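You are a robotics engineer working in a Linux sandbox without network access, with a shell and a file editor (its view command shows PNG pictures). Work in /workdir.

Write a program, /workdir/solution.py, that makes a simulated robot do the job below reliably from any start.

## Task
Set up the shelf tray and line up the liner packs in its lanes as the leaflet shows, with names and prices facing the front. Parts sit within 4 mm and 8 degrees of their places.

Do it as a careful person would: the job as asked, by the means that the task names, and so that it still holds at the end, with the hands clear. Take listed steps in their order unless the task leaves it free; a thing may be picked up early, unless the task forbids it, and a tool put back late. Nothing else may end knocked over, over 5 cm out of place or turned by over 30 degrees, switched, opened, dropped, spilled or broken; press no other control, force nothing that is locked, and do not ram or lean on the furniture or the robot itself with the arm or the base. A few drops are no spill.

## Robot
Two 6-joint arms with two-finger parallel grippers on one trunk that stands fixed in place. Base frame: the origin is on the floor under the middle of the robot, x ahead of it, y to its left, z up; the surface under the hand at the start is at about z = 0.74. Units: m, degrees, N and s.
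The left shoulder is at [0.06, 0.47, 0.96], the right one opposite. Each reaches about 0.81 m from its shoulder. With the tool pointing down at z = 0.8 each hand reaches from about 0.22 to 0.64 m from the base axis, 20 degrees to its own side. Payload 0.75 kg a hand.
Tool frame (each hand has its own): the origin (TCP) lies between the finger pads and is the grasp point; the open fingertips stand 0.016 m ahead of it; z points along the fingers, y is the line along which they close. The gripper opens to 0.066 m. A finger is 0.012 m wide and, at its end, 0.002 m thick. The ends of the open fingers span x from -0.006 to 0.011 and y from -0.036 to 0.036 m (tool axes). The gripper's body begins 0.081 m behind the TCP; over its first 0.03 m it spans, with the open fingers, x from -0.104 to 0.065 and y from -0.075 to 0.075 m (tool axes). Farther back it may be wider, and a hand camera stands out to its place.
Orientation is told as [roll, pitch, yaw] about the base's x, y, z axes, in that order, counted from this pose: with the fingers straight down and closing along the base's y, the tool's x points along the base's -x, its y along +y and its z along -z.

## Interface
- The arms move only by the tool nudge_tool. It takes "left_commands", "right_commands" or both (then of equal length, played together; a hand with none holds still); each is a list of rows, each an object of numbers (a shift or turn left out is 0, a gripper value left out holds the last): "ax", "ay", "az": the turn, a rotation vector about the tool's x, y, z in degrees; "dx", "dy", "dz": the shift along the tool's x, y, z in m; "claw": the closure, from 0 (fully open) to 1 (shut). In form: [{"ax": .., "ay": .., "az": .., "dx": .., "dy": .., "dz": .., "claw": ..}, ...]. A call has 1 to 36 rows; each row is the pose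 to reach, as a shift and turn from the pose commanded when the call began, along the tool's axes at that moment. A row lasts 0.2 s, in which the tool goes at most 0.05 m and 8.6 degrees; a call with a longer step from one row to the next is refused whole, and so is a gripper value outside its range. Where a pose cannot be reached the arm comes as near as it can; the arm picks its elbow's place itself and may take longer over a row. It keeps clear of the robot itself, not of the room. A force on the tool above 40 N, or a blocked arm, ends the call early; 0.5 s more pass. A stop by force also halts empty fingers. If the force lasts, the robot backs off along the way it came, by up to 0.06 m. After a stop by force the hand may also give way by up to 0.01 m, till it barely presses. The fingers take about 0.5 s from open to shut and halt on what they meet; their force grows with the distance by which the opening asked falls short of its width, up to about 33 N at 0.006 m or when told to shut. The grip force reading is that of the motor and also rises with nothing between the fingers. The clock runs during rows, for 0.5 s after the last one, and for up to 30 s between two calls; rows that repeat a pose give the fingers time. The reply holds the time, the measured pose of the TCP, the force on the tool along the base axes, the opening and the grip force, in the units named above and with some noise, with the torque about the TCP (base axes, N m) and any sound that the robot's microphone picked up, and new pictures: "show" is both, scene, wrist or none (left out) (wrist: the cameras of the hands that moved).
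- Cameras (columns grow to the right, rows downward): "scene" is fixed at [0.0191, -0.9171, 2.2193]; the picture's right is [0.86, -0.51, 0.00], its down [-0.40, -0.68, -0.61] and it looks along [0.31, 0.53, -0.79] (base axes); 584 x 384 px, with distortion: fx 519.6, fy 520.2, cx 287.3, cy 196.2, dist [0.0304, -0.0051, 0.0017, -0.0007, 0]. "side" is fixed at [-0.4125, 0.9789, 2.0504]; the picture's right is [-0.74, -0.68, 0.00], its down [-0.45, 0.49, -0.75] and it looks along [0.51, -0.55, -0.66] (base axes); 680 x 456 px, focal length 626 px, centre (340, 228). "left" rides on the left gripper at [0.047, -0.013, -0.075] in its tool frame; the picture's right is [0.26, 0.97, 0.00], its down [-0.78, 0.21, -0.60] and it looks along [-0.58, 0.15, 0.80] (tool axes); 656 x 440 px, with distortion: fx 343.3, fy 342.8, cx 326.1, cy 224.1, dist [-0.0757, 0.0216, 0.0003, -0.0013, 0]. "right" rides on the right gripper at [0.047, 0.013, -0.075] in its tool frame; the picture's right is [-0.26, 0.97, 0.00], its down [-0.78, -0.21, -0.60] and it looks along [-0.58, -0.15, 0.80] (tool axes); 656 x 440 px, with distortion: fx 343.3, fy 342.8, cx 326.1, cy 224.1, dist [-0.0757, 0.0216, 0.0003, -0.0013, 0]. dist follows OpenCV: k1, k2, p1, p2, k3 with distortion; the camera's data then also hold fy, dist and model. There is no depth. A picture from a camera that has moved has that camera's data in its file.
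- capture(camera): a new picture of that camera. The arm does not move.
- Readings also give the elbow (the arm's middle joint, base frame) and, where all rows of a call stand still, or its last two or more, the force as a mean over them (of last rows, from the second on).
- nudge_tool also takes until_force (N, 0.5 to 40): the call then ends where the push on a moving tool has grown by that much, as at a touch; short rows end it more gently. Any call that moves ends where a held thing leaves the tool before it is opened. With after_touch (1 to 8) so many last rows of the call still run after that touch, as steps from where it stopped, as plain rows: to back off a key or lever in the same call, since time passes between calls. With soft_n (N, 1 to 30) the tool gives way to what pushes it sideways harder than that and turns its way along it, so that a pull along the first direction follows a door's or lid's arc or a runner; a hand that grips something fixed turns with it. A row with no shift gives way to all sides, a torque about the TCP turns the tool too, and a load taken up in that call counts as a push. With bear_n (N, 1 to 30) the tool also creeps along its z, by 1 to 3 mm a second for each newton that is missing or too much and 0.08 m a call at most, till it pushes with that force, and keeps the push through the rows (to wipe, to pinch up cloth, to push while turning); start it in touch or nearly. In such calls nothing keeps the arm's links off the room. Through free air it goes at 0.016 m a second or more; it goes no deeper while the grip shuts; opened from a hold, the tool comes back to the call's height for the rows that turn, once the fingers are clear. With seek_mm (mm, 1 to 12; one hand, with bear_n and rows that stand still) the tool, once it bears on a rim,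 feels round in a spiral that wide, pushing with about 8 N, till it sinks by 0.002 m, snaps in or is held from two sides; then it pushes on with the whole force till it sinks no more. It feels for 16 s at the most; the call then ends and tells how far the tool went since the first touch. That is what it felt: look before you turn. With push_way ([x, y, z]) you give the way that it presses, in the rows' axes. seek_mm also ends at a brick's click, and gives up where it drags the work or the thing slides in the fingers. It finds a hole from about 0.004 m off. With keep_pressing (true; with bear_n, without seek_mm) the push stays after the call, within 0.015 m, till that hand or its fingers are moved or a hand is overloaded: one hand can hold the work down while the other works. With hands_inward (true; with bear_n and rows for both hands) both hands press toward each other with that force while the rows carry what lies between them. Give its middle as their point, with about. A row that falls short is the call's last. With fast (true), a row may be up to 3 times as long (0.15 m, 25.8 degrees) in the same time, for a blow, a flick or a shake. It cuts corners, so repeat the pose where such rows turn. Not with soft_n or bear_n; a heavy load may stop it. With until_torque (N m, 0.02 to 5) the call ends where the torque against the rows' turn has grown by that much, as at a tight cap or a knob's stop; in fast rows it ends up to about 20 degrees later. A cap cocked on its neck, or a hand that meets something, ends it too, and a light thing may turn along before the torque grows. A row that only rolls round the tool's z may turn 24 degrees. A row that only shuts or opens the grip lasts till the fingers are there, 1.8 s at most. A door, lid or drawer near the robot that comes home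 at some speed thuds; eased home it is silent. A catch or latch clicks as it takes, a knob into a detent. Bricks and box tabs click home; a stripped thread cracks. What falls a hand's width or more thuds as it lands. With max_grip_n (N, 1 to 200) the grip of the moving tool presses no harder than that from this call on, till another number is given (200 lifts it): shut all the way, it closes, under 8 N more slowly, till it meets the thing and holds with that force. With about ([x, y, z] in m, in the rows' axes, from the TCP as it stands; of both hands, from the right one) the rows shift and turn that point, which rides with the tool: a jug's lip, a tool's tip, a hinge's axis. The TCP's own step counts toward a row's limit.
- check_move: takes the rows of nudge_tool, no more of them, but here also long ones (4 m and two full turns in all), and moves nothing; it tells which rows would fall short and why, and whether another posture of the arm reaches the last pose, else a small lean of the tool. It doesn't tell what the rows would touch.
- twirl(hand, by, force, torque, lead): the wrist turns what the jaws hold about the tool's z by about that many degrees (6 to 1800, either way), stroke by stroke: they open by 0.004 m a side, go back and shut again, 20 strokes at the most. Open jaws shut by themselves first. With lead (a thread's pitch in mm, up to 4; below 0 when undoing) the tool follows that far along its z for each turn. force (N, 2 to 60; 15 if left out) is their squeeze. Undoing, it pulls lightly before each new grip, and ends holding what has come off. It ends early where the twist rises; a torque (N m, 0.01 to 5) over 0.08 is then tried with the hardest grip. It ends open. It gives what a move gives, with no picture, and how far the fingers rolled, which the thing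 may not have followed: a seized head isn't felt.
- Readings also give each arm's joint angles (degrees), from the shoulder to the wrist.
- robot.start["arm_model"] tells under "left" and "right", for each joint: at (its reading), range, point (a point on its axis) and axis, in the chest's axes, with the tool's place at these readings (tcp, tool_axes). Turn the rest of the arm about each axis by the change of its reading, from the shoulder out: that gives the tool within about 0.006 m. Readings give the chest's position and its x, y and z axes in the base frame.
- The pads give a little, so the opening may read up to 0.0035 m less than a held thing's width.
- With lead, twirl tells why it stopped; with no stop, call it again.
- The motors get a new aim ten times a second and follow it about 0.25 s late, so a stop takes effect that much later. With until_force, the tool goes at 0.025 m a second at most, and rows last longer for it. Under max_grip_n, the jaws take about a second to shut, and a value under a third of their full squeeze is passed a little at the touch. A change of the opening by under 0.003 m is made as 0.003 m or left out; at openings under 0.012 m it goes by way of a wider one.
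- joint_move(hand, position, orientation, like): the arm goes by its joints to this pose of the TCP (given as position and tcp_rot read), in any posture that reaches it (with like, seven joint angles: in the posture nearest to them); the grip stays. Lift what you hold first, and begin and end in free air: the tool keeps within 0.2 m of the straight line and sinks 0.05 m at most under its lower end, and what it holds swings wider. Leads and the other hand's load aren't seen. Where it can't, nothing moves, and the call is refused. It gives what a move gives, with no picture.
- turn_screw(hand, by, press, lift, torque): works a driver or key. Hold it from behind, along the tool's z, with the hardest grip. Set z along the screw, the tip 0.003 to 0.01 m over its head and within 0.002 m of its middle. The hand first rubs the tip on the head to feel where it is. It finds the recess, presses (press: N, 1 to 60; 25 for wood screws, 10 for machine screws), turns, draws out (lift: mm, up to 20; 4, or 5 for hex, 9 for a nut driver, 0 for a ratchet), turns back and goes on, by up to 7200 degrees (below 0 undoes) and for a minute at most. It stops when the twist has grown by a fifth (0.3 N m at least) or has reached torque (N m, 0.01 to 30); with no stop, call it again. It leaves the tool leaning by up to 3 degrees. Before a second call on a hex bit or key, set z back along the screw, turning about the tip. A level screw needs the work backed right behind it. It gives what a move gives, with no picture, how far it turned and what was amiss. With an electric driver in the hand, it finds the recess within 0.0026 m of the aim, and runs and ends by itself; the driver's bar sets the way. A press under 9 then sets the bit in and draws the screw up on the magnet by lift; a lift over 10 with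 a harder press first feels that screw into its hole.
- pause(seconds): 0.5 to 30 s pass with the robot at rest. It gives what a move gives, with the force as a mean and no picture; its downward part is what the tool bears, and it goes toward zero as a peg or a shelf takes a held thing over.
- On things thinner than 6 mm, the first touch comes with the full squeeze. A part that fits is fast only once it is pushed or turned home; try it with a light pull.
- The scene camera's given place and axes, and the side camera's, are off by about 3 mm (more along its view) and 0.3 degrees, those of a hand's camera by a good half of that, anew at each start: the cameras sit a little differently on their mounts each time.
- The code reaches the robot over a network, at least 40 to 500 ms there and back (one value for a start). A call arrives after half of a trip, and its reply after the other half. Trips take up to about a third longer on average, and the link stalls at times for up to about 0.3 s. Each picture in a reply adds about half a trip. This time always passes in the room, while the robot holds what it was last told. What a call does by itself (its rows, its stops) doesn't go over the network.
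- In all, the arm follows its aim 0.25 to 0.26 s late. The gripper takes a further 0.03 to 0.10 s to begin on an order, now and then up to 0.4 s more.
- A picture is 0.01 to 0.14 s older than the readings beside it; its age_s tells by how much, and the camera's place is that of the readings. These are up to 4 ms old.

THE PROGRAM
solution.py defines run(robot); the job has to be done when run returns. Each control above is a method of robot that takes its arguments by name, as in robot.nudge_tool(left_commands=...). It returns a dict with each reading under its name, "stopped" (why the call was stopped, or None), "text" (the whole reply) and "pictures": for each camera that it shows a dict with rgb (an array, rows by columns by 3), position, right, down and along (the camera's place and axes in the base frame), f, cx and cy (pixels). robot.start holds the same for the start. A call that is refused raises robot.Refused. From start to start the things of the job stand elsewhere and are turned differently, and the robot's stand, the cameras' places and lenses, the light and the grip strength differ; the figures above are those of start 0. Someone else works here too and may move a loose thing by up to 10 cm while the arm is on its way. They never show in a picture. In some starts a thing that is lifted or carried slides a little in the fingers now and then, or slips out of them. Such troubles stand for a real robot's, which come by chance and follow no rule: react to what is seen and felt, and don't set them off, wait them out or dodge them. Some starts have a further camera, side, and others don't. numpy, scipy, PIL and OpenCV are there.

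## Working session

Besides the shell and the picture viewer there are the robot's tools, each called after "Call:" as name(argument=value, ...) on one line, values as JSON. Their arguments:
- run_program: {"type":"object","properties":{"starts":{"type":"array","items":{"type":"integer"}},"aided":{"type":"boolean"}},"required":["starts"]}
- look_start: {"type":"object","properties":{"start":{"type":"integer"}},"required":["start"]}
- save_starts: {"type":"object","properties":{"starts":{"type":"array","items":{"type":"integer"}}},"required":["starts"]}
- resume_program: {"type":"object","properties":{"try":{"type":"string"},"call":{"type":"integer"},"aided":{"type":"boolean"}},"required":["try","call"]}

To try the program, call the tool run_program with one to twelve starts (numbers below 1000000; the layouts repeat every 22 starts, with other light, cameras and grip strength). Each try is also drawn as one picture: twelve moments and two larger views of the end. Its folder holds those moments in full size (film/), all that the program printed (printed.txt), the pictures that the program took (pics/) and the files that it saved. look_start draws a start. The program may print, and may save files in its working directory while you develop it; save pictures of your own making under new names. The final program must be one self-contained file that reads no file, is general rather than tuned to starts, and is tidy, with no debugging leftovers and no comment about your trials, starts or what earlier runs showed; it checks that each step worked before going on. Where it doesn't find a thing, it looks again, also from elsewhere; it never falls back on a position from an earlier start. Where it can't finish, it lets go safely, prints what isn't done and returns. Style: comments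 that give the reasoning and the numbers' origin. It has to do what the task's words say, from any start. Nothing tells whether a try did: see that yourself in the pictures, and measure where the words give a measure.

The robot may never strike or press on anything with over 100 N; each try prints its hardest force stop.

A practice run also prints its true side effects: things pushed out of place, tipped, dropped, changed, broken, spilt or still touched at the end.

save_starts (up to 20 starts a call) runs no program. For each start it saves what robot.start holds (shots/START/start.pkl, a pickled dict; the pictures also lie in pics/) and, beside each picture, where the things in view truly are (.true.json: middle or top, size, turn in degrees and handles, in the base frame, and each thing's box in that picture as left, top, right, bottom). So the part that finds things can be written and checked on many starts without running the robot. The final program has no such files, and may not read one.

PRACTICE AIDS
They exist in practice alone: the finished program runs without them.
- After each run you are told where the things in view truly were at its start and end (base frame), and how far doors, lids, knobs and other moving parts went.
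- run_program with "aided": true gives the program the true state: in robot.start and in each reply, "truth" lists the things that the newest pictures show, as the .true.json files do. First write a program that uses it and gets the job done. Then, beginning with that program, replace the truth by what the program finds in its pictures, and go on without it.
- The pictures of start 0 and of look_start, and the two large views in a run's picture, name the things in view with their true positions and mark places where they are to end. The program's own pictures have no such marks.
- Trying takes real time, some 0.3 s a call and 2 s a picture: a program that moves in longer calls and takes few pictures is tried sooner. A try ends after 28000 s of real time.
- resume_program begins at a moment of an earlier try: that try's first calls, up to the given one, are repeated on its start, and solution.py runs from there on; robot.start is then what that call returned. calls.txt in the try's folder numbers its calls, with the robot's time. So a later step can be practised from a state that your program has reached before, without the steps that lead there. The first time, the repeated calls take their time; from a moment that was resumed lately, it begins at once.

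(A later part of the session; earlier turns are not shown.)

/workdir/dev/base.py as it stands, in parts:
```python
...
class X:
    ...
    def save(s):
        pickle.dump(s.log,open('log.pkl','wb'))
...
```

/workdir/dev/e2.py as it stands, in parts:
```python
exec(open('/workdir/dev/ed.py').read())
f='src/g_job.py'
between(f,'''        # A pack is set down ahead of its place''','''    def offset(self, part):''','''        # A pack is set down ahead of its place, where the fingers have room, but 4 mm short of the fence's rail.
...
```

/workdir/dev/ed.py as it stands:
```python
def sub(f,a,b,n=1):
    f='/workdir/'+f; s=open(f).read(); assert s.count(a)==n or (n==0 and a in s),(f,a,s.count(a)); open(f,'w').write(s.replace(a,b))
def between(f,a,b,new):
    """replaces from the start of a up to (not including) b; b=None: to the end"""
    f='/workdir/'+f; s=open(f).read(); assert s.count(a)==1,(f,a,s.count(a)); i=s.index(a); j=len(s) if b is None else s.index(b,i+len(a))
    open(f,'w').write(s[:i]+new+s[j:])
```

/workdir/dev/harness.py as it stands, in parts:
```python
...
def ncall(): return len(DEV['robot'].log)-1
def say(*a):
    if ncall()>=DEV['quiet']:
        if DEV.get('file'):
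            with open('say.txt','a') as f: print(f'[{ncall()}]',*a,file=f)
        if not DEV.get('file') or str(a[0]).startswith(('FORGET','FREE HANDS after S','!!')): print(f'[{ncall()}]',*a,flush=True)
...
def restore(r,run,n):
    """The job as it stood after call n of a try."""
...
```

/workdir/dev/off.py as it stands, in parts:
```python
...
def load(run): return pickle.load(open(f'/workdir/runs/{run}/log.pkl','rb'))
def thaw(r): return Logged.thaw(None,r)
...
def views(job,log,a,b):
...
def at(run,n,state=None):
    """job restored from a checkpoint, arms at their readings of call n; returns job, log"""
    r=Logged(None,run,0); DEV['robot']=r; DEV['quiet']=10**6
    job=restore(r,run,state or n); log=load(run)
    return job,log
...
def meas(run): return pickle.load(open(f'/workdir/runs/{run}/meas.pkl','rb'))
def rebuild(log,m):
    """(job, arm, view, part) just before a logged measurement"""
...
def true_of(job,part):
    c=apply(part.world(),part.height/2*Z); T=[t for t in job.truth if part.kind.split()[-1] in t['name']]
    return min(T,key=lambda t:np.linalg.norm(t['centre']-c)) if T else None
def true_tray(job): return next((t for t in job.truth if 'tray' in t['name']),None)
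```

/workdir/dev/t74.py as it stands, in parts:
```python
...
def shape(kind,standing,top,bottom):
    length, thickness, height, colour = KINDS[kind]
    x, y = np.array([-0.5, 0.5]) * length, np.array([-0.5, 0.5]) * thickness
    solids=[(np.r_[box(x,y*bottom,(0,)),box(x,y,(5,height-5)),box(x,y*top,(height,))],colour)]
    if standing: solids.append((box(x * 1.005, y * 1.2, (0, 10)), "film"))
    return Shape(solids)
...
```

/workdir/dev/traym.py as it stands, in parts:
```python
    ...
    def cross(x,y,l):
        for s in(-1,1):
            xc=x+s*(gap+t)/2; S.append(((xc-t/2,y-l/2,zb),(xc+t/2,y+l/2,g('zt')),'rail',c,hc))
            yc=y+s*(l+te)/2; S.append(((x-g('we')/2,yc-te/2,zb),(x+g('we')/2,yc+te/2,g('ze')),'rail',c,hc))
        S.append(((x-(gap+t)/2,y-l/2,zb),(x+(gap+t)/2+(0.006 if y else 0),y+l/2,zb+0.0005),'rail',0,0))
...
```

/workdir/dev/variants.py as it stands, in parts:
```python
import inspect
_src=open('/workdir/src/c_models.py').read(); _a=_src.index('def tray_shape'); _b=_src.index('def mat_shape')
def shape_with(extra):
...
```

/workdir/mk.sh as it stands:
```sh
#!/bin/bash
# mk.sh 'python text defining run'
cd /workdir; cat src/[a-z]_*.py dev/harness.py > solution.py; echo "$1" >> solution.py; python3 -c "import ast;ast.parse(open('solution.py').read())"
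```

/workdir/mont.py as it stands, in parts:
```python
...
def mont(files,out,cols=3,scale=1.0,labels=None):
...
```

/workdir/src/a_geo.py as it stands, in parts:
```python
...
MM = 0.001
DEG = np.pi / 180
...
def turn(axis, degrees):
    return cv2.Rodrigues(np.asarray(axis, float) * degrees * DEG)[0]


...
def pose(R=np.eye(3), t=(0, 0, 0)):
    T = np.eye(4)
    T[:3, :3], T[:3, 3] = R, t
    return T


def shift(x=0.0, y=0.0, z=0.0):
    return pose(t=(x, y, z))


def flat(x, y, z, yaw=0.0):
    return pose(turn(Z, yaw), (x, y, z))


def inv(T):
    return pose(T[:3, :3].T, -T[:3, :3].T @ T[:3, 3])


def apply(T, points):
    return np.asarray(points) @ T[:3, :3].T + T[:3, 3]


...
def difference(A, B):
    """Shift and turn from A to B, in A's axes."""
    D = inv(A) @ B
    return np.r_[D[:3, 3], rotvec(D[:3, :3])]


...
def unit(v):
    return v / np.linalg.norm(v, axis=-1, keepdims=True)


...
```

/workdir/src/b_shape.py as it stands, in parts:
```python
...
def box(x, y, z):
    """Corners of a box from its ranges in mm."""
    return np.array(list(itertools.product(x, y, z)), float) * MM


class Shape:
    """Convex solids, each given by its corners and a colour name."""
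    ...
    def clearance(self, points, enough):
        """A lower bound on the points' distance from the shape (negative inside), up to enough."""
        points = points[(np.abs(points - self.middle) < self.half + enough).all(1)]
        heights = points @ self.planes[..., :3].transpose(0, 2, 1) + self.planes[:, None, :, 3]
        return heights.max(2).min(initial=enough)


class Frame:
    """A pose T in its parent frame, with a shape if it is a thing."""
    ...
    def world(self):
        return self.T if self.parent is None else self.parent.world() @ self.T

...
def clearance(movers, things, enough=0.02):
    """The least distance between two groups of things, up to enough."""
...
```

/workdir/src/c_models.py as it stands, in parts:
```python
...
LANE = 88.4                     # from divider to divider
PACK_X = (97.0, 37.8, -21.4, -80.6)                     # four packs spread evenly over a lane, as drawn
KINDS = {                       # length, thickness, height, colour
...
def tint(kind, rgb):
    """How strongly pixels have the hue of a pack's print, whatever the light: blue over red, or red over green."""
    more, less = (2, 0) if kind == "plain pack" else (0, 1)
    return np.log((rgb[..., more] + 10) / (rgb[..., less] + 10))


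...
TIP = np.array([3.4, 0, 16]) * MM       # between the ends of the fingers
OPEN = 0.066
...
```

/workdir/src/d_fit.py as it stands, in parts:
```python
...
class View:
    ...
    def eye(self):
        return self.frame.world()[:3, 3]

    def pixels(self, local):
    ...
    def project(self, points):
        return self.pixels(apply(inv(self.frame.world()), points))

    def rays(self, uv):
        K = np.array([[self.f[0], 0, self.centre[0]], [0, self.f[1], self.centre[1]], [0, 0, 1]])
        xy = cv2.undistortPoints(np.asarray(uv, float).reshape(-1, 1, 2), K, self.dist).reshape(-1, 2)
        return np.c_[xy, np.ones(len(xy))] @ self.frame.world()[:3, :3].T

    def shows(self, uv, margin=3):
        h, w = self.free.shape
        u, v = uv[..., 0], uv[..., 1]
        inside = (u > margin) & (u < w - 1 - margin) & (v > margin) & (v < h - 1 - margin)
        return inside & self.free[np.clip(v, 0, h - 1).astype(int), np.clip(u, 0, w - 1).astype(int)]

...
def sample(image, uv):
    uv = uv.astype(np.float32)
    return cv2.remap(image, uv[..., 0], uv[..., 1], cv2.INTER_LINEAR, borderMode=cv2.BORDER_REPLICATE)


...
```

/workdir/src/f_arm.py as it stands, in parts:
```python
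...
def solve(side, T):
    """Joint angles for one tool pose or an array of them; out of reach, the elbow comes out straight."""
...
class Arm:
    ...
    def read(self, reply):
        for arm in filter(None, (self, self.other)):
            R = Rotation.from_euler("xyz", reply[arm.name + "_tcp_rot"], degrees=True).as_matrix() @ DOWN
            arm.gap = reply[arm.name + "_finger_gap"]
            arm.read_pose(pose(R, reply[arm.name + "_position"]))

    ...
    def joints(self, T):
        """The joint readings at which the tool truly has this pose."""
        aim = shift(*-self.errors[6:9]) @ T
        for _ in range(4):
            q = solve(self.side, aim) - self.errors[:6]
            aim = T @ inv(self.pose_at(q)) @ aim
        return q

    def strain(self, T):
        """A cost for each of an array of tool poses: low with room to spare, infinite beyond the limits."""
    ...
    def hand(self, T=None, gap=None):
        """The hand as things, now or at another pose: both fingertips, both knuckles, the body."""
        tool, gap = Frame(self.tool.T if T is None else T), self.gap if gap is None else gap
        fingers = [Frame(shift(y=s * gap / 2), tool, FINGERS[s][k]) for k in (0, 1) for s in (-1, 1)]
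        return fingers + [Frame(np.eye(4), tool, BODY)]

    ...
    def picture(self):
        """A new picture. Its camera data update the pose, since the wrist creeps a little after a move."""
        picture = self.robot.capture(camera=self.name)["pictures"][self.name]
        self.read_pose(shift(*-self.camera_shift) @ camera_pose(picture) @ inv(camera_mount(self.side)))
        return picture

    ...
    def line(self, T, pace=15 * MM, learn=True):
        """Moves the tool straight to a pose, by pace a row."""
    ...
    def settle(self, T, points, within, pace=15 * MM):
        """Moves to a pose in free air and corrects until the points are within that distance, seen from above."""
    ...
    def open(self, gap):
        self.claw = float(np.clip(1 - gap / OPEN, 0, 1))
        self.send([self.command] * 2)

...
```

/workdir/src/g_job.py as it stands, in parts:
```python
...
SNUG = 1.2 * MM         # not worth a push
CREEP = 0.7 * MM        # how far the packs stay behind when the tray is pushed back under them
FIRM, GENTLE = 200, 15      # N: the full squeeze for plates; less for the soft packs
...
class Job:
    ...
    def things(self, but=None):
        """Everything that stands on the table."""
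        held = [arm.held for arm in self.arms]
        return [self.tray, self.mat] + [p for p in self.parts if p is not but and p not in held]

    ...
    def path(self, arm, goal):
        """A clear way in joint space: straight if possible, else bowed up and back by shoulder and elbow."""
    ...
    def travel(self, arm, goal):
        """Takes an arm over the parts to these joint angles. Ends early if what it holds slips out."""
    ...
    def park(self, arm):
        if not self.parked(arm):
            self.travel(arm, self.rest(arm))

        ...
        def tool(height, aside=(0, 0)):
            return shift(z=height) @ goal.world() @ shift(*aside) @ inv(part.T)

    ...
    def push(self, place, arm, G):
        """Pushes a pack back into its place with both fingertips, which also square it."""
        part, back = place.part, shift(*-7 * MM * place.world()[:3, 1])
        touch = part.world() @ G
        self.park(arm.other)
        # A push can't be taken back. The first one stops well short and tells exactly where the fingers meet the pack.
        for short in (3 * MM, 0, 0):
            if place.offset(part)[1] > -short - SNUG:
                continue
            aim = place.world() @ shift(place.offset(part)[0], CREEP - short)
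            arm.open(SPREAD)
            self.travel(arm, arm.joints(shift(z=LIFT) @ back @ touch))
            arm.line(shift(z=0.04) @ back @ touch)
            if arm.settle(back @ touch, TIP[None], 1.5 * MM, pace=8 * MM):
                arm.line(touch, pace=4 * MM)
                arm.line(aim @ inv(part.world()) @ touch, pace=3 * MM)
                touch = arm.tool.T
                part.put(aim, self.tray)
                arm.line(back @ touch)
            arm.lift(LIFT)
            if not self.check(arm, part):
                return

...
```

```bash
cd /workdir && cat > dev/t112.py <<'E'
exec(open('/workdir/dev/off.py').read())
job,_=at('044_start91',265); log=load('046_start91')
V=[(k,v) for k,arm,v in views(job,log,260,280) if k>265]
ims=[]
for k,v in V:
    ims.append((255*(v.rgb[...,::-1].clip(0,255)/255)**.7).astype('uint8'))
mont(ims,'/workdir/v/a.png',3,.8,[str(k) for k,_ in V])
# centroid of the pink column near the guess
c=apply(job.mat.world(),np.array([200,-130,45])*MM)
A=np.zeros((3,3));b=np.zeros(3)
for k,v in V:
    m=(tint('rose pack',v.rgb)>0.45).astype('uint8'); m=cv2.morphologyEx(m,cv2.MORPH_CLOSE,np.ones((7,7)))
    n,lab,st,cen=cv2.connectedComponentsWithStats(m); u=v.project(c)
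    i=1+np.argmin(np.linalg.norm(cen[1:]-u,axis=1)+1e3*(st[1:,4]<200)); print(k,u,cen[i],st[i])
    d=unit(v.rays(cen[i])[0]); P=np.eye(3)-np.outer(d,d); A+=P; b+=P@v.eye()
p=np.linalg.solve(A,b); print(p/MM,apply(inv(job.mat.world()),p)/MM)
E
python3 dev/t112.py
```

```text
267 [326.2 167.5] [320.8 191.7] [ 291  168   61   49 1290]
269 [328.6 165.4] [312.3 197.5] [ 276  164   74   69 2025]
271 [327.8 166.1] [330.8 190.7] [ 294  167   75   49 1802]
[ 769.  -157.3  788.3] [ 214.6 -149.8   40.3]
```

View /workdir/v/a.png

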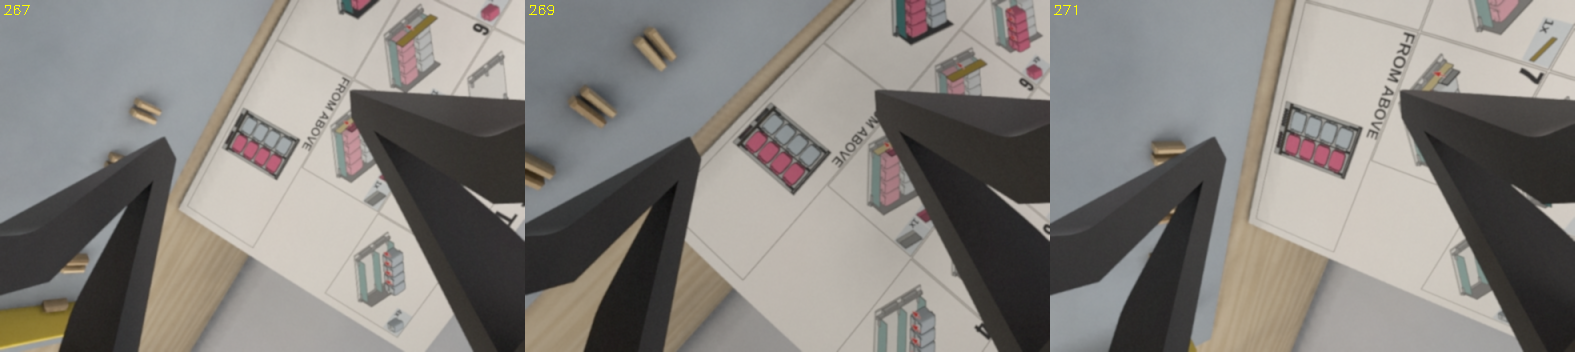

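```bash
cd /workdir && cat > dev/peek.txt <<'E'
def peek_poses(job,arm):
    c=np.array([769,-147,788])*MM; up=unit(np.array([0.38,0,1.]))
    corners=c+np.array([s*0.028*Y+t*0.04*up for s in(-1,0,1) for t in(-1,0,1)])
    wall=Frame(np.eye(4),None,Shape([(np.r_[box((738,900),(-260,260),(740,)),box((820,900),(-260,260),(1010,))],"leaflet")],1.0))
    mat=Frame(np.eye(4),None,Shape([(box((300,800),(-500,500),(700,762)),"mat")],1.0))
    R=np.random.default_rng(1); out=[]
    for k in range(60000):
        way=turn(Z,R.uniform(-30,30))@turn(Y,R.uniform(5,45))@X
        ray=unit(np.r_[R.uniform(-.2,.2),R.uniform(-.35,.1),1])
        A=turn(np.cross(Z,ray),np.arccos(ray[2])/DEG/max(np.linalg.norm(np.cross(Z,ray)),1e-9))
        B=turn(np.cross(Z,way),np.arccos(way[2])/DEG/np.linalg.norm(np.cross(Z,way)))
        C=pose(B@turn(Z,R.uniform(0,360))@A.T,c-way*R.uniform(.09,.16)); T=C@inv(arm.mount)
        if arm.strain(T)==np.inf: continue
        uv=arm.lens.pixels(apply(inv(C),corners))
        if not arm.lens.shows(uv).all(): continue
        if clearance(arm.hand(T,OPEN),[wall,mat]+job.things()[:1]+job.parts,.01)<.008: continue
        out.append((np.linalg.norm(uv[3]-uv[5]),T))
    out.sort(key=lambda o:-o[0]); return out
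def peek(r):
    job=restore(r,"044_start91",265)
    arm=job.arms[1]; job.park(arm.other); arm.open(OPEN)
    P=pickle.load(open('/workdir/dev/peek.pkl','rb'))
    job.travel(arm,arm.joints(shift(-0.05,0,0.08)@P[0]))
    for T in P:
        try:
            arm.settle(T,TIP[None],3*MM,pace=10*MM); arm.picture(); print(ncall())
        except Stuck as e: print(e)
    arm.line(shift(-0.05,0,0.08)@arm.tool.T)
    job.park(arm)
E
cat > dev/t113.py <<'E'
exec(open('/workdir/dev/off.py').read()); exec(open('/workdir/dev/peek.txt').read())
job,_=at('044_start91',265); arm=job.arms[1]
o=peek_poses(job,arm); print(len(o))
T0=o[0][1]
sel=[(s,T) for s,T in o if np.linalg.norm(difference(T0,T)[3:])<30*DEG][:8]
for s,T in sel: print(round(s),T[:3,3]/MM,arm.joints(T))
print(arm.joints(shift(-0.05,0,0.08)@T0))
pickle.dump([T for s,T in sel],open('/workdir/dev/peek.pkl','wb'))
E
python3 dev/t113.py
```

```text
225
215 [ 727.9 -154.4  813.7] [ 29.1  65.2  43.5 -26.   20.3  45.9]
207 [ 724.9 -150.3  810.1] [ 28.8  65.   44.8 -20.2  18.1  62.8]
205 [ 724.9 -167.5  815.8] [ 28.4  64.3  42.6 -22.   26.1  30. ]
205 [ 722.7 -165.   825.6] [ 20.8  62.1  51.   60.6  21.3 -41.4]
203 [ 724.4 -164.5  816. ] [25.5 62.6 47.6  5.6 18.3 28.4]
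202 [ 721.6 -164.8  824. ] [ 29.5  63.6  42.4 -26.7  28.6  43.2]
202 [ 725.1 -167.7  811.2] [24.8 64.8 41.8  7.  26.  15.5]
202 [ 724.8 -155.5  814.4] [23.1 66.  40.9 29.  26.2  7.7]
[ 31.6  46.5  64.6 -33.5  19.3  54.8]
```

```bash
cd /workdir && python3 -c "
import pickle;P=pickle.load(open('dev/peek.pkl','rb'));pickle.dump([P[i] for i in (0,1,5,2,4,6)],open('dev/peek.pkl','wb'))" && ./mk.sh "$(cat dev/peek.txt)
def run(robot): dev_run(robot,peek,replay='044_start91',n=0,bad=1,file=1)"
```

```text
(no output)
```

Call:
resume_program(try="044_start91", call=265, aided=true)

```text
start 91: the program ran to its end; ended at 710 s after 16 calls; force stops 0; side effects: none; picture: runs/047_start91/film.png
truly, at the start (base frame, m): lane divider middle [0.588, -0.16, 0.769], turned -90.0 degrees; lane divider middle [0.588, -0.21, 0.769], turned -90.0 degrees; lane divider middle [0.588, -0.26, 0.769], turned -90.0 degrees; tall back plate middle [0.588, -0.313, 0.783], turned 0.0 degrees; low front fence middle [0.588, -0.37, 0.767], turned 0.0 degrees; plain liner pack middle [0.658, 0.375, 0.778], turned -86.0 degrees; plain liner pack middle [0.658, 0.165, 0.778], turned -86.0 degrees; plain liner pack middle [0.553, 0.27, 0.778], turned -90.0 degrees; plain liner pack middle [0.448, 0.27, 0.778], turned -93.0 degrees; price ticket middle [0.418, -0.31, 0.766], turned -90.0 degrees; rose liner pack middle [0.658, 0.27, 0.778], turned -96.0 degrees; rose liner pack middle [0.553, 0.375, 0.778], turned -92.0 degrees; rose liner pack middle [0.552, 0.145, 0.778], turned 173.0 degrees; rose liner pack middle [0.448, 0.165, 0.778], turned -96.0 degrees; price ticket middle [0.418, -0.2, 0.766], turned -90.0 degrees; shelf tray middle [0.55, 0.0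, 0.757], turned -90.0 degrees
truly, at the end (base frame, m): lane divider middle [0.435, 0.089, 0.775], turned -89.0 degrees; lane divider middle [0.436, 0.0, 0.775], turned -89.0 degrees; lane divider middle [0.437, -0.088, 0.775], turned -89.0 degrees; tall back plate middle [0.565, 0.004, 0.789], turned 91.0 degrees; low front fence middle [0.588, -0.37, 0.767], turned 0.0 degrees; plain liner pack middle [0.658, 0.375, 0.778], turned -86.0 degrees; plain liner pack middle [0.658, 0.165, 0.778], turned -86.0 degrees; plain liner pack middle [0.553, 0.27, 0.778], turned -90.0 degrees; plain liner pack middle [0.448, 0.27, 0.778], turned -93.0 degrees; price ticket middle [0.418, -0.31, 0.766], turned -90.0 degrees; rose liner pack middle [0.658, 0.27, 0.778], turned -96.0 degrees; rose liner pack middle [0.553, 0.375, 0.778], turned -92.0 degrees; rose liner pack middle [0.552, 0.145, 0.778], turned 173.0 degrees; rose liner pack middle [0.448, 0.165, 0.778], turned -96.0 degrees; price ticket middle [0.418, -0.2, 0.766], turned -90.0 degrees; security tag middle [0.248, -0.69, 0.75], turned -110.0 degrees
269
271
273
275
277
279
calls 281 time 709.6 cpu 0
```

```bash
cd /workdir && cat > dev/t114.py <<'E'
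exec(open('/workdir/dev/off.py').read())
job,_=at('044_start91',265); log=load('047_start91')
V=[(k,v,thaw(log[k][2])['pictures']['right']['rgb'].astype('float32')) for k,arm,v in views(job,log,260,290) if k>265]
c=np.array([769,-147,788])*MM; up=unit(np.array([0.38,0,1.]))
s,t=np.meshgrid(np.arange(55,-55,-.1),np.arange(48,-48,-.1))
W=c+(t[...,None]*up+s[...,None]*Y)*MM
ims=[cv2.remap(rgb,*[v.project(W)[...,i].astype('float32') for i in(0,1)],cv2.INTER_LANCZOS4) for k,v,rgb in V]
g=lambda im:cv2.GaussianBlur(im.mean(2),(0,0),2)
mask=np.zeros(ims[0].shape[:2],'uint8'); mask[120:-120,280:-280]=1
out=[ims[0]]
for im in ims[1:]:
    H=np.eye(3,dtype='float32')
    for b in (12,4,1):
        cc,H=cv2.findTransformECC(cv2.GaussianBlur(g(ims[0]),(0,0),b),cv2.GaussianBlur(g(im),(0,0),b),H,cv2.MOTION_HOMOGRAPHY,(3,100,1e-6),mask,1)
    print(cc); out.append(cv2.warpPerspective(im,H,im.shape[1::-1],flags=cv2.INTER_CUBIC|cv2.WARP_INVERSE_MAP))
m=np.mean(out,0); np.save('/workdir/v/panel.npy',m)
m=m+1.2*(m-cv2.GaussianBlur(m,(0,0),5))
cv2.imwrite('/workdir/v/a.png',(255*(m[...,::-1].clip(0,255)/255)**.7).astype('uint8'))
E
python3 dev/t114.py
```

```text
0.9906854328432332
0.9872383870252535
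0.9881735541990289
0.995405856272009
0.9914848718392341
```

View /workdir/v/a.png

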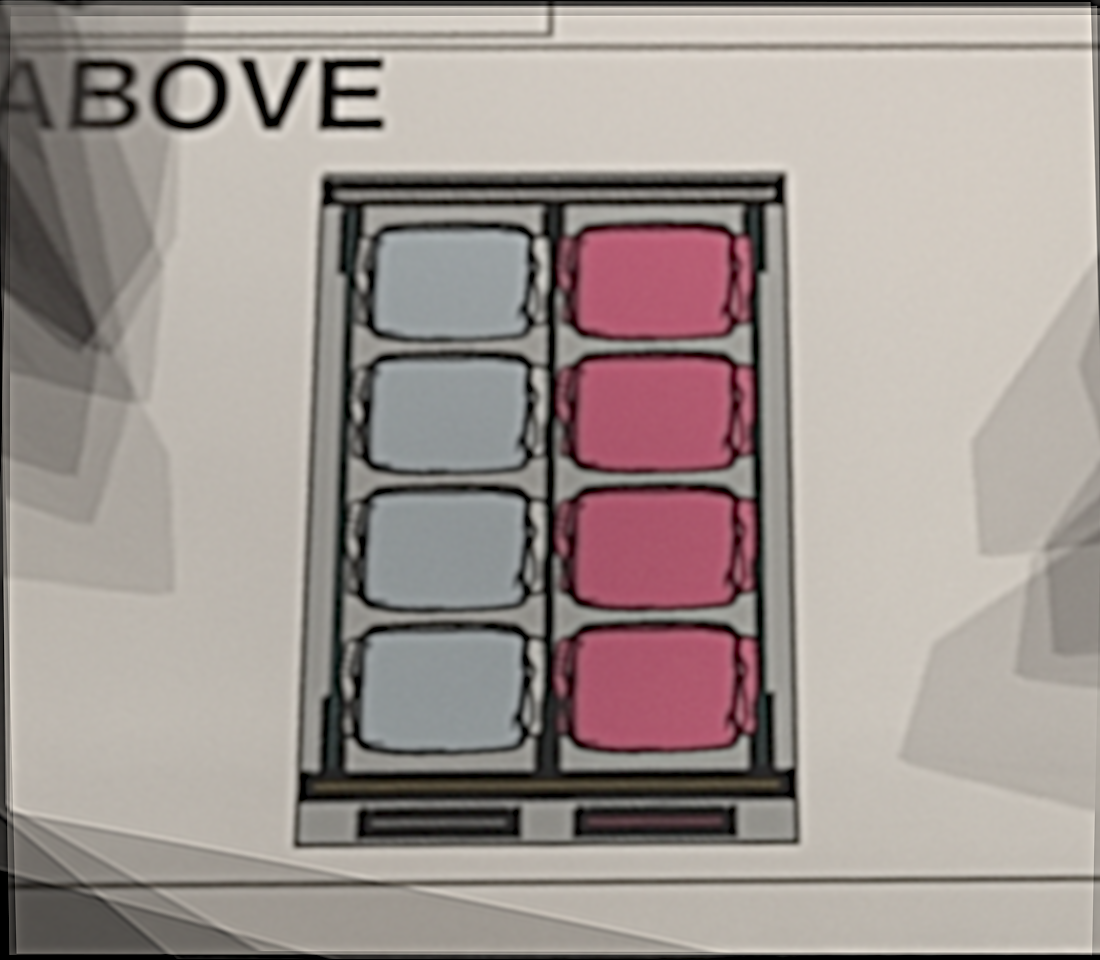

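```bash
cd /workdir && cat > dev/t115.py <<'E'
import numpy as np,cv2
from scipy.signal import find_peaks
np.set_printoptions(precision=1,suppress=True,linewidth=200)
m=np.load('/workdir/v/panel.npy').astype('float32')
src=np.float32([(323,174),(786,174),(295,845),(798,841)])
S=3
def P(x,y): return ((120-y)*S,(165-x)*S)
dst=np.float32([P(145.3,102),P(145.3,-102),P(-145.7,102),P(-145.7,-102)])
r=cv2.warpPerspective(m,cv2.getPerspectiveTransform(src,dst),(240*S,330*S),flags=cv2.INTER_CUBIC)
g=r.max(2); g=g-cv2.GaussianBlur(g,(0,0),6)*0.7
def peaks(p,off):
    i=find_peaks(-p,prominence=2)[0]; d=0.5*(p[i-1]-p[i+1])/(p[i-1]-2*p[i]+p[i+1]); return off-(i+d)/S
for y in (44,-44,97,-97):
    u=int((120-y)*S); w=24 if abs(y)<50 else 3; print('col',y,peaks(g[:,u-w:u+w].mean(1),165))
for x in (97,37.8,-21.4,-80.6,-136.8):
    v=int((165-x)*S); w=20 if x>-100 else 3; print('row',x,peaks(g[v-w:v+w].mean(0),120))
im=(255*(r[...,::-1].clip(0,255)/255)**.7).astype('uint8').copy()
for x in (97,37.8,-21.4,-80.6):
    for y in (44.2,-44.2):
        cv2.rectangle(im,tuple(map(round,P(x+25.5,y+36.5))),tuple(map(round,P(x-25.5,y-36.5))),(0,255,0),1)
for x in (137.9,-122,-136.8): cv2.line(im,tuple(map(round,P(x,115))),tuple(map(round,P(x,60))),(0,255,0),1)
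cv2.imwrite('/workdir/v/a.png',im)
E
python3 dev/t115.py
```

```text
col 44 [ 140.   132.2  121.5   82.1   68.9   62.2   26.1    9.8    3.2  -28.5  -49.4  -55.6  -84.8 -108.5 -118.1 -126.2 -133.1 -141.  -145.5 -152.7 -161.1]
col -44 [ 140.3  132.4  121.7   85.    69.1   62.4   23.7   10.     3.4  -33.5  -49.3  -55.6  -67.2 -108.5 -118.2 -126.2 -133.  -141.3 -145.6 -154.6 -161.3]
col 97 [ 159.6  139.4  132.7  -48.5 -117.9 -126.5 -137.5 -145.6 -151.7 -155.6 -161.1]
col -97 [ 140.4  133.2  -21.8 -118.4 -126.7 -138.6 -145.8 -153.2 -161.4]
row 97 [ 101.9   87.8   79.3   66.6   10.1    0.4   -8.6  -21.9  -77.8  -87.6 -100.9]
row 37.8 [ 101.7   96.2   87.9   79.2   65.5   10.1    0.4   -8.7  -24.   -77.9  -87.6  -95.3 -100.9]
row -21.4 [ 101.8   96.3   87.7   79.    34.7   10.     0.5   -8.7  -19.7  -78.   -87.8  -95.3 -101. ]
row -80.6 [ 101.7   96.7   87.2   78.9   26.6    9.9    0.5   -8.9  -20.9  -78.   -87.9 -101.2]
row -136.8 [ 101.6   90.5   75.6   64.2   45.6   27.5   22.2   13.     2.2  -12.2  -51.3  -74.9  -89.3 -101.3]
```

View /workdir/v/a.png

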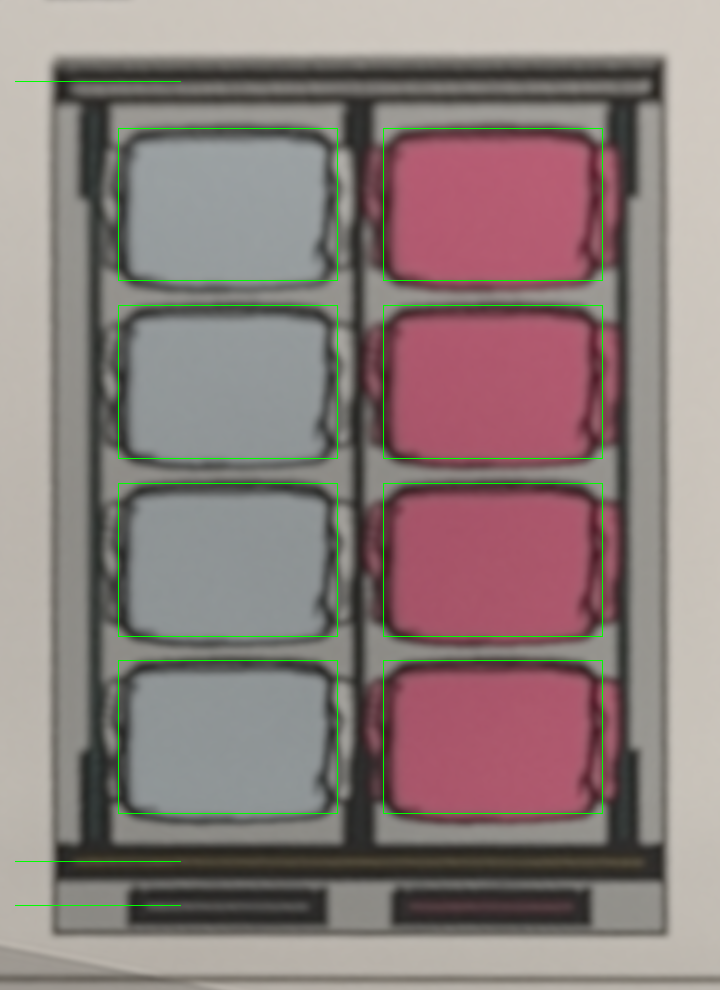

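```bash
cd /workdir && ls shots | head -3; python3 - <<'E'
import json,glob,pickle
f=sorted(glob.glob('shots/*/pics/*left*.true.json')+glob.glob('shots/*/*left*.true.json')+glob.glob('pics/*left*.true.json'))[0]
d=json.load(open(f)); print(f)
d=d if isinstance(d,list) else d.get('things',d)
for t in d[:14]: print(json.dumps(t)[:330])
log=pickle.load(open('runs/045_start91/log.pkl','rb'))
for k in range(len(log)-1,0,-1):
    if log[k][0]=='capture':
        for t in log[k][2]['truth']: print(t)
        break
E
```

```text
0
1
10
shots/0/pics/000_left.true.json
{"name": "lane divider", "centre": [0.588, -0.11, 0.769], "size": [0.003, 0.245, 0.042], "yaw": -90.0, "tilt": 0, "foot_top_z": [0.748, 0.79], "box": [76, 131, 99, 142]}
{"name": "lane divider", "centre": [0.588, -0.16, 0.769], "size": [0.003, 0.245, 0.042], "yaw": -90.0, "tilt": 0, "foot_top_z": [0.748, 0.79], "box": [25, 122, 59, 147]}
{"name": "lane divider", "centre": [0.588, -0.21, 0.769], "size": [0.003, 0.245, 0.042], "yaw": -90.0, "tilt": 0, "foot_top_z": [0.748, 0.79], "box": [-14, 111, 54, 284]}
{"name": "tall back plate", "centre": [0.588, -0.263, 0.783], "size": [0.192, 0.003, 0.07], "yaw": 0.0, "tilt": 2, "foot_top_z": [0.748, 0.818], "box": [-14, 264, -6, 272]}
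{"name": "low front fence", "centre": [0.588, -0.32, 0.767], "size": [0.192, 0.003, 0.038], "yaw": 0.0, "tilt": 0, "foot_top_z": [0.748, 0.786]}
{"name": "plain liner pack", "centre": [0.641, 0.423, 0.778], "size": [0.073, 0.051, 0.059], "yaw": -109.0, "tilt": 0, "foot_top_z": [0.748, 0.807]}
{"name": "plain liner pack", "centre": [0.658, 0.215, 0.778], "size": [0.073, 0.051, 0.059], "yaw": -86.0, "tilt": 0, "foot_top_z": [0.748, 0.807], "box": [300, 283, 359, 338]}
{"name": "plain liner pack", "centre": [0.553, 0.32, 0.778], "size": [0.073, 0.051, 0.059], "yaw": -90.0, "tilt": 0, "foot_top_z": [0.748, 0.807], "box": [390, 242, 431, 301]}
{"name": "plain liner pack", "centre": [0.434, 0.328, 0.778], "size": [0.073, 0.051, 0.059], "yaw": 33.0, "tilt": 0, "foot_top_z": [0.748, 0.807], "box": [438, 159, 501, 222]}
{"name": "price ticket", "centre": [0.418, -0.26, 0.766], "size": [0.056, 0.003, 0.036], "yaw": -90.0, "tilt": 0, "foot_top_z": [0.748, 0.784]}
{"name": "rose liner pack", "centre": [0.658, 0.32, 0.778], "size": [0.073, 0.051, 0.059], "yaw": -96.0, "tilt": 0, "foot_top_z": [0.748, 0.807], "box": [366, 293, 427, 349]}
{"name": "rose liner pack", "centre": [0.553, 0.425, 0.778], "size": [0.073, 0.051, 0.059], "yaw": -92.0, "tilt": 0, "foot_top_z": [0.748, 0.807], "box": [473, 271, 511, 315]}
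{"name": "rose liner pack", "centre": [0.553, 0.215, 0.778], "size": [0.073, 0.051, 0.059], "yaw": -91.0, "tilt": 0, "foot_top_z": [0.748, 0.807], "box": [314, 226, 383, 289]}
{"name": "rose liner pack", "centre": [0.448, 0.215, 0.778], "size": [0.073, 0.051, 0.059], "yaw": -96.0, "tilt": 0, "foot_top_z": [0.748, 0.807], "box": [333, 151, 415, 225]}
{'name': 'lane divider', 'centre': [0.558, 0.089, 0.775], 'size': [0.003, 0.245, 0.042], 'yaw': -90.0, 'tilt': 0, 'foot_top_z': [0.754, 0.796]}
{'name': 'lane divider', 'centre': [0.558, 0.001, 0.775], 'size': [0.003, 0.245, 0.042], 'yaw': -90.0, 'tilt': 0, 'foot_top_z': [0.754, 0.796]}
{'name': 'lane divider', 'centre': [0.558, -0.087, 0.775], 'size': [0.003, 0.245, 0.042], 'yaw': -90.0, 'tilt': 0, 'foot_top_z': [0.754, 0.796]}
{'name': 'tall back plate', 'centre': [0.687, 0.002, 0.789], 'size': [0.192, 0.003, 0.07], 'yaw': 90.0, 'tilt': 0, 'foot_top_z': [0.754, 0.824]}
{'name': 'low front fence', 'centre': [0.43, 0.001, 0.773], 'size': [0.192, 0.003, 0.038], 'yaw': 90.0, 'tilt': 5, 'foot_top_z': [0.754, 0.792]}
{'name': 'plain liner pack', 'centre': [0.527, 0.045, 0.784], 'size': [0.073, 0.051, 0.059], 'yaw': -89.0, 'tilt': 0, 'foot_top_z': [0.754, 0.813]}
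{'name': 'plain liner pack', 'centre': [0.47, 0.043, 0.784], 'size': [0.073, 0.051, 0.059], 'yaw': -89.0, 'tilt': 0, 'foot_top_z': [0.754, 0.813]}
{'name': 'plain liner pack', 'centre': [0.647, 0.044, 0.784], 'size': [0.073, 0.051, 0.059], 'yaw': -90.0, 'tilt': 0, 'foot_top_z': [0.754, 0.813]}
{'name': 'plain liner pack', 'centre': [0.586, 0.044, 0.784], 'size': [0.073, 0.051, 0.059], 'yaw': -89.0, 'tilt': 0, 'foot_top_z': [0.754, 0.813]}
{'name': 'price ticket', 'centre': [0.414, 0.045, 0.772], 'size': [0.056, 0.003, 0.036], 'yaw': -90.0, 'tilt': 0, 'foot_top_z': [0.754, 0.79]}
{'name': 'rose liner pack', 'centre': [0.471, -0.042, 0.784], 'size': [0.073, 0.051, 0.059], 'yaw': -90.0, 'tilt': 0, 'foot_top_z': [0.754, 0.813]}
{'name': 'rose liner pack', 'centre': [0.648, -0.044, 0.784], 'size': [0.073, 0.051, 0.059], 'yaw': -90.0, 'tilt': 0, 'foot_top_z': [0.754, 0.813]}
{'name': 'rose liner pack', 'centre': [0.528, -0.044, 0.784], 'size': [0.073, 0.051, 0.059], 'yaw': -90.0, 'tilt': 0, 'foot_top_z': [0.754, 0.813]}
{'name': 'rose liner pack', 'centre': [0.588, -0.042, 0.784], 'size': [0.073, 0.051, 0.059], 'yaw': -90.0, 'tilt': 0, 'foot_top_z': [0.754, 0.813]}
{'name': 'price ticket', 'centre': [0.414, -0.043, 0.772], 'size': [0.056, 0.003, 0.036], 'yaw': -90.0, 'tilt': 0, 'foot_top_z': [0.754, 0.79]}
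{'name': 'shelf tray', 'centre': [0.55, 0.001, 0.757], 'size': [0.204, 0.291, 0.018], 'yaw': -90.0, 'tilt': 0, 'foot_top_z': [0.748, 0.766]}
```

```bash
cd /workdir && cat > dev/t116.py <<'E'
exec(open('/workdir/dev/off.py').read())
R=[]
for d in sorted(glob.glob('/workdir/runs/04[34]_start*')):
    run=d.split('/')[-1]; log=load(run)
    for m in meas(run):
        if m['part'] is None or not m.get('ok'): continue
        kind,T0,tag,_=m['before']['parts'][m['part']]
        if kind!='rose pack' or tag in(0,1) or m['T'][2,2]<.99: continue
        job,arm,v,p=rebuild(log,m); T=m['T']; e=apply(inv(T),v.eye())/MM
        if abs(e[1])>110: continue
        t=true_of(job,p); 
        # truth relative to the measured pose (in the tray: relative to the tray in the same picture)
        tt=true_tray(job); off=np.nan
        if tag=='tray' and tt:
            A=flat(*tt['centre'][:2],0,tt['yaw']+90); loc=apply(inv(A),t['centre']); off=(loc[0]-apply(inv(m['tray']),apply(T,.03*Z))[0])/MM
        for s in(-1,1):
            ys=np.arange(15,40,.1)*s
            W=apply(T,np.array([[(x,y,35) for y in ys] for x in range(-10,11,2)])*MM); uv=v.project(W)
            if not v.shows(uv).all(): continue
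            rgb=sample(v.rgb,uv).mean(0); h=(rgb[:,0]-rgb[:,1])/(rgb.sum(1)+30)
            if h[:20].mean()<0.1 or h.min()>0.03: continue
            i=np.argmax(h<0.5*(np.median(h[:40])+h.min())); R.append((s,e[1],ys[i],off,tag=='tray',e[2]))
R=np.array(R,float); np.save('/workdir/v/sil.npy',R)
print('true-measured along y in tray',np.nanmean(R[:,3]),np.nanstd(R[:,3]))
for s in(-1,1):
    r=R[R[:,0]==s]
    for lo in range(-60,110,15):
        k=(s*r[:,1]>=lo)&(s*r[:,1]<lo+15)
        if k.sum(): print(s,lo,k.sum(),round(np.median(r[k,2]),1),round(r[k,2].std(),1))
E
python3 dev/t116.py
```

```text
true-measured along y in tray 0.030631871941207513 0.710838341395003
-1 -60 23 -22.2 0.7
-1 -45 21 -20.2 4.2
-1 -30 34 -31.2 5.6
-1 -15 191 -30.5 5.3
-1 0 6 -29.6 1.4
-1 15 5 -28.1 5.4
-1 30 27 -27.6 4.6
-1 45 26 -24.0 3.4
-1 60 22 -23.2 1.1
-1 75 32 -22.6 1.2
-1 90 6 -23.2 0.4
-1 105 1 -28.1 0.0
1 -60 3 33.2 0.7
1 -45 31 34.2 2.3
1 -30 5 31.3 1.8
1 -15 57 31.1 3.2
1 0 74 27.7 4.0
1 15 13 27.0 5.6
1 30 9 25.8 3.5
1 45 23 15.0 3.7
1 60 7 15.0 4.1
```

```bash
cd /workdir && cat > dev/t117.py <<'E'
exec(open('/workdir/dev/off.py').read())
acc={}
for d in sorted(glob.glob('/workdir/runs/04[0134]_start*')):
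    run=d.split('/')[-1]; log=load(run)
    for m in meas(run):
        if m['part'] is None or not m.get('ok'): continue
        kind,T0,tag,_=m['before']['parts'][m['part']]
        if kind!='rose pack' or tag is not None or m['T'][2,2]<.99: continue
        job,arm,v,p=rebuild(log,m); T=m['T']; e=apply(inv(T),v.eye())/MM
        if abs(e[1])>80 or abs(e[0])>110: continue
        x,y=np.meshgrid(np.arange(-50,50,.25),np.arange(45,-45,-.25))
        W=apply(T,np.dstack([x,y,0*x+35])*MM); uv=v.project(W); ok=v.shows(uv)
        rgb=sample(v.rgb,uv); b=int(np.floor(e[1]/20))
        a=acc.setdefault(b,[0,0,0,[]]); a[0]=a[0]+rgb*ok[...,None]; a[1]=a[1]+ok; a[2]+=1; a[3].append(e)
ims=[];L=[]
for b in sorted(acc):
    s,n,c,E=acc[b]; im=s/np.maximum(n,1)[...,None]; 
    prof=im[:,170:230].mean(1); h=(prof[:,0]-prof[:,1])/(prof.sum(1)+30); ys=np.arange(45,-45,-.25)
    inside=np.nonzero(h>0.07)[0]; print(b,c,np.mean(E,0),'back',ys[inside[0]],'front',ys[inside[-1]])
    im=(255*(im[...,::-1].clip(0,255)/255)**.7).astype('uint8').copy(); cv2.rectangle(im,(54,78),(346,282),(0,255,0),1); ims.append(im); L.append(f'{b*20} n={c}')
mont(ims,'/workdir/v/a.png',4,.9,L)
E
python3 dev/t117.py
```

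```text
-2 73 [-51.3 -35.2 173.6] back 38.0 front -27.75
-1 117 [-11.1 -11.5 198.4] back 32.25 front -29.25
0 266 [ 14.   12.4 201.1] back 28.25 front -33.0
1 4 [  4.4  21.9 253.1] back 26.75 front -32.0
```

View /workdir/v/a.png

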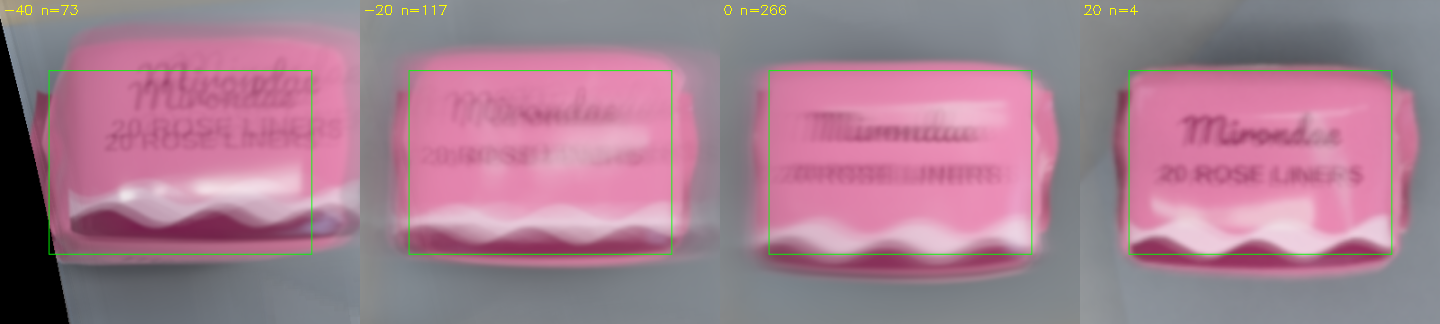

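```bash
cd /workdir && cat > dev/t118.py <<'E'
exec(open('/workdir/dev/off.py').read())
np.set_printoptions(precision=2)
E=[];N=[]
for d in sum([sorted(glob.glob(f'/workdir/runs/{a}_start*')) for a in sys.argv[1:]],[]):
    log=load(d.split('/')[-1]); last={}
    recs=[r['truth'] for n,kw,r in log if n=='capture' and r.get('truth')][::-1]
    t=next((t for t in recs if sum('pack' in x['name'] for x in t)==8 and any('tray' in x['name'] for x in t)),None)
    tr=next(x for x in t if 'tray' in x['name']); D=sorted([x['centre'] for x in t if 'divider' in x['name']],key=lambda c:c[1])
    yaw=tr['yaw']+90
    bp=[x['centre'] for x in t if 'back' in x['name']]; fe=[x['centre'] for x in t if 'fence' in x['name']]
    A=flat(*tr['centre'][:2],0,yaw)
    P=np.array([apply(inv(A),x['centre'])[:2]/MM for x in t if 'pack' in x['name']])
    if abs(P[:,1]).max()>60: continue
    P=P[np.lexsort((-P[:,0],P[:,1]<0))]; E.append(P); N.append(d[-11:])
E=np.array(E); print(len(E)); print('mean',E.mean(0).T); print('sd',E.std(0).T)
for name,px in (('old',(97,37.8,-21.4,-80.6)),('sym',(96.6,37.5,-21.6,-80.7)),('drawn',(96.2,37.1,-22.1,-81.1)),('outline',(95.4,36.3,-22.9,-81.9))):
    G=np.array([(x,y) for y in(44.2,-44.2) for x in px]); e=np.linalg.norm(E-G,axis=2).max(1); print(name,np.sort(e)[-8:],(e>4).sum())
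E
python3 dev/t118.py 037 043 044
```

```text
36
mean [[ 95.84  36.78 -21.88 -80.85  95.63  36.86 -21.78 -80.48]
 [ 43.38  43.46  43.43  43.82 -44.56 -44.9  -44.43 -44.04]]
sd [[1.03 0.93 0.89 1.17 0.89 1.04 0.89 0.87]
 [0.85 0.86 0.76 1.   0.84 0.94 0.93 1.22]]
old [3.01 3.01 3.1  3.1  3.23 3.33 3.33 3.41] 0
sym [2.71 2.72 2.72 2.72 2.86 3.08 3.18 3.48] 0
drawn [2.51 2.62 2.77 2.77 2.77 3.01 3.11 3.8 ] 0
outline [3.14 3.14 3.14 3.24 3.41 3.41 3.91 4.48] 1
```

```bash
cd /workdir && cat > dev/t119.py <<'E'
import re,sys,glob,numpy as np
np.set_printoptions(precision=2,suppress=True,linewidth=200)
def nums(s): return np.array(re.findall(r'-?\d+\.?\d*',s),float)
F=[];La=[]
for f in sum([sorted(glob.glob(f'/workdir/runs/{a}*/say.txt')) for a in sys.argv[1:]],[]):
    L=open(f).read().split('\n')
    rows=[(int(m[1]),m[2],nums(m[3]),nums(m[4])) for l in L if (m:=re.match(r'\[(\d+)\] INSPECT (.*?) (?:True|False) \[(.*?)\] TRUE \[(.*?)\]',l))]
    calls=sorted({r[0] for r in rows})
    for c,out in ((calls[0],F),(calls[-1],La)):
        P=[np.r_[r[2][:2],r[3][:2]] for r in rows if r[0]==c and 'pack' in r[1]]
        if len(P)==8: out.append(P)
for n,A in(('first',F),('last',La)):
    A=np.array(A); print(n,len(A),'rows: measured aside, behind; true aside, behind'); print(A.mean(0).T); print('sd true-meas',(A[...,2:]-A[...,:2]).std(0).T)
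E
python3 dev/t119.py 041 043 044
```

```text
first 36 rows: measured aside, behind; true aside, behind
[[ 0.33  0.27  0.38  0.12  0.38  0.62  0.21 -0.32]
 [-0.52 -0.51 -0.11 -0.08 -0.32 -0.54 -0.25  0.04]
 [ 0.5   0.28  0.31  0.03  0.66  0.86  0.64  0.12]
 [-0.69 -0.43  0.11  0.07 -0.65 -0.45 -0.04  0.47]]
sd true-meas [[0.64 0.59 0.5  0.65 0.58 0.51 0.57 0.65]
 [0.69 0.68 0.6  0.63 0.6  0.6  0.6  0.5 ]]
last 36 rows: measured aside, behind; true aside, behind
[[ 0.23  0.29  0.38  0.08 -0.08  0.16  0.09 -0.45]
 [-0.62 -0.92 -0.41 -0.2  -0.88 -0.66  0.    0.42]
 [ 0.68  0.68  0.66  0.32  0.39  0.7   0.28 -0.13]
 [-1.08 -1.02 -0.43 -0.2  -1.2  -0.94 -0.38  0.23]]
sd true-meas [[0.66 0.62 0.38 0.4  0.59 0.61 0.48 0.47]
 [0.55 1.03 0.58 0.6  0.75 0.57 0.5  0.59]]
```

```bash
cd /workdir && python3 - <<'E'
import sys; sys.path.insert(0,'dev')
from ed import *
sub('src/c_models.py','''PACK_X = (97.0, 37.8, -21.4, -80.6)                     # four packs spread evenly over a lane, as drawn''','''PACK_X = (96.5, 37.4, -21.7, -80.8)                     # measured in the leaflet's view from above''')
sub('src/g_job.py','''CREEP = 0.7 * MM        # how far the packs stay behind when the tray is pushed back under them''','''BEYOND = 1.1 * MM       # a push is aimed past the place: the pack gives, and lags when the tray is pushed back''')
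sub('src/g_job.py','''CREEP - short''','''BEYOND - short''')
E
grep -n CREEP src/*.py; cp -r src old/src_048; ./mk.sh 'def run(robot): dev_run(robot,main,bad=1,file=1)'
```

```text
(no output)
```

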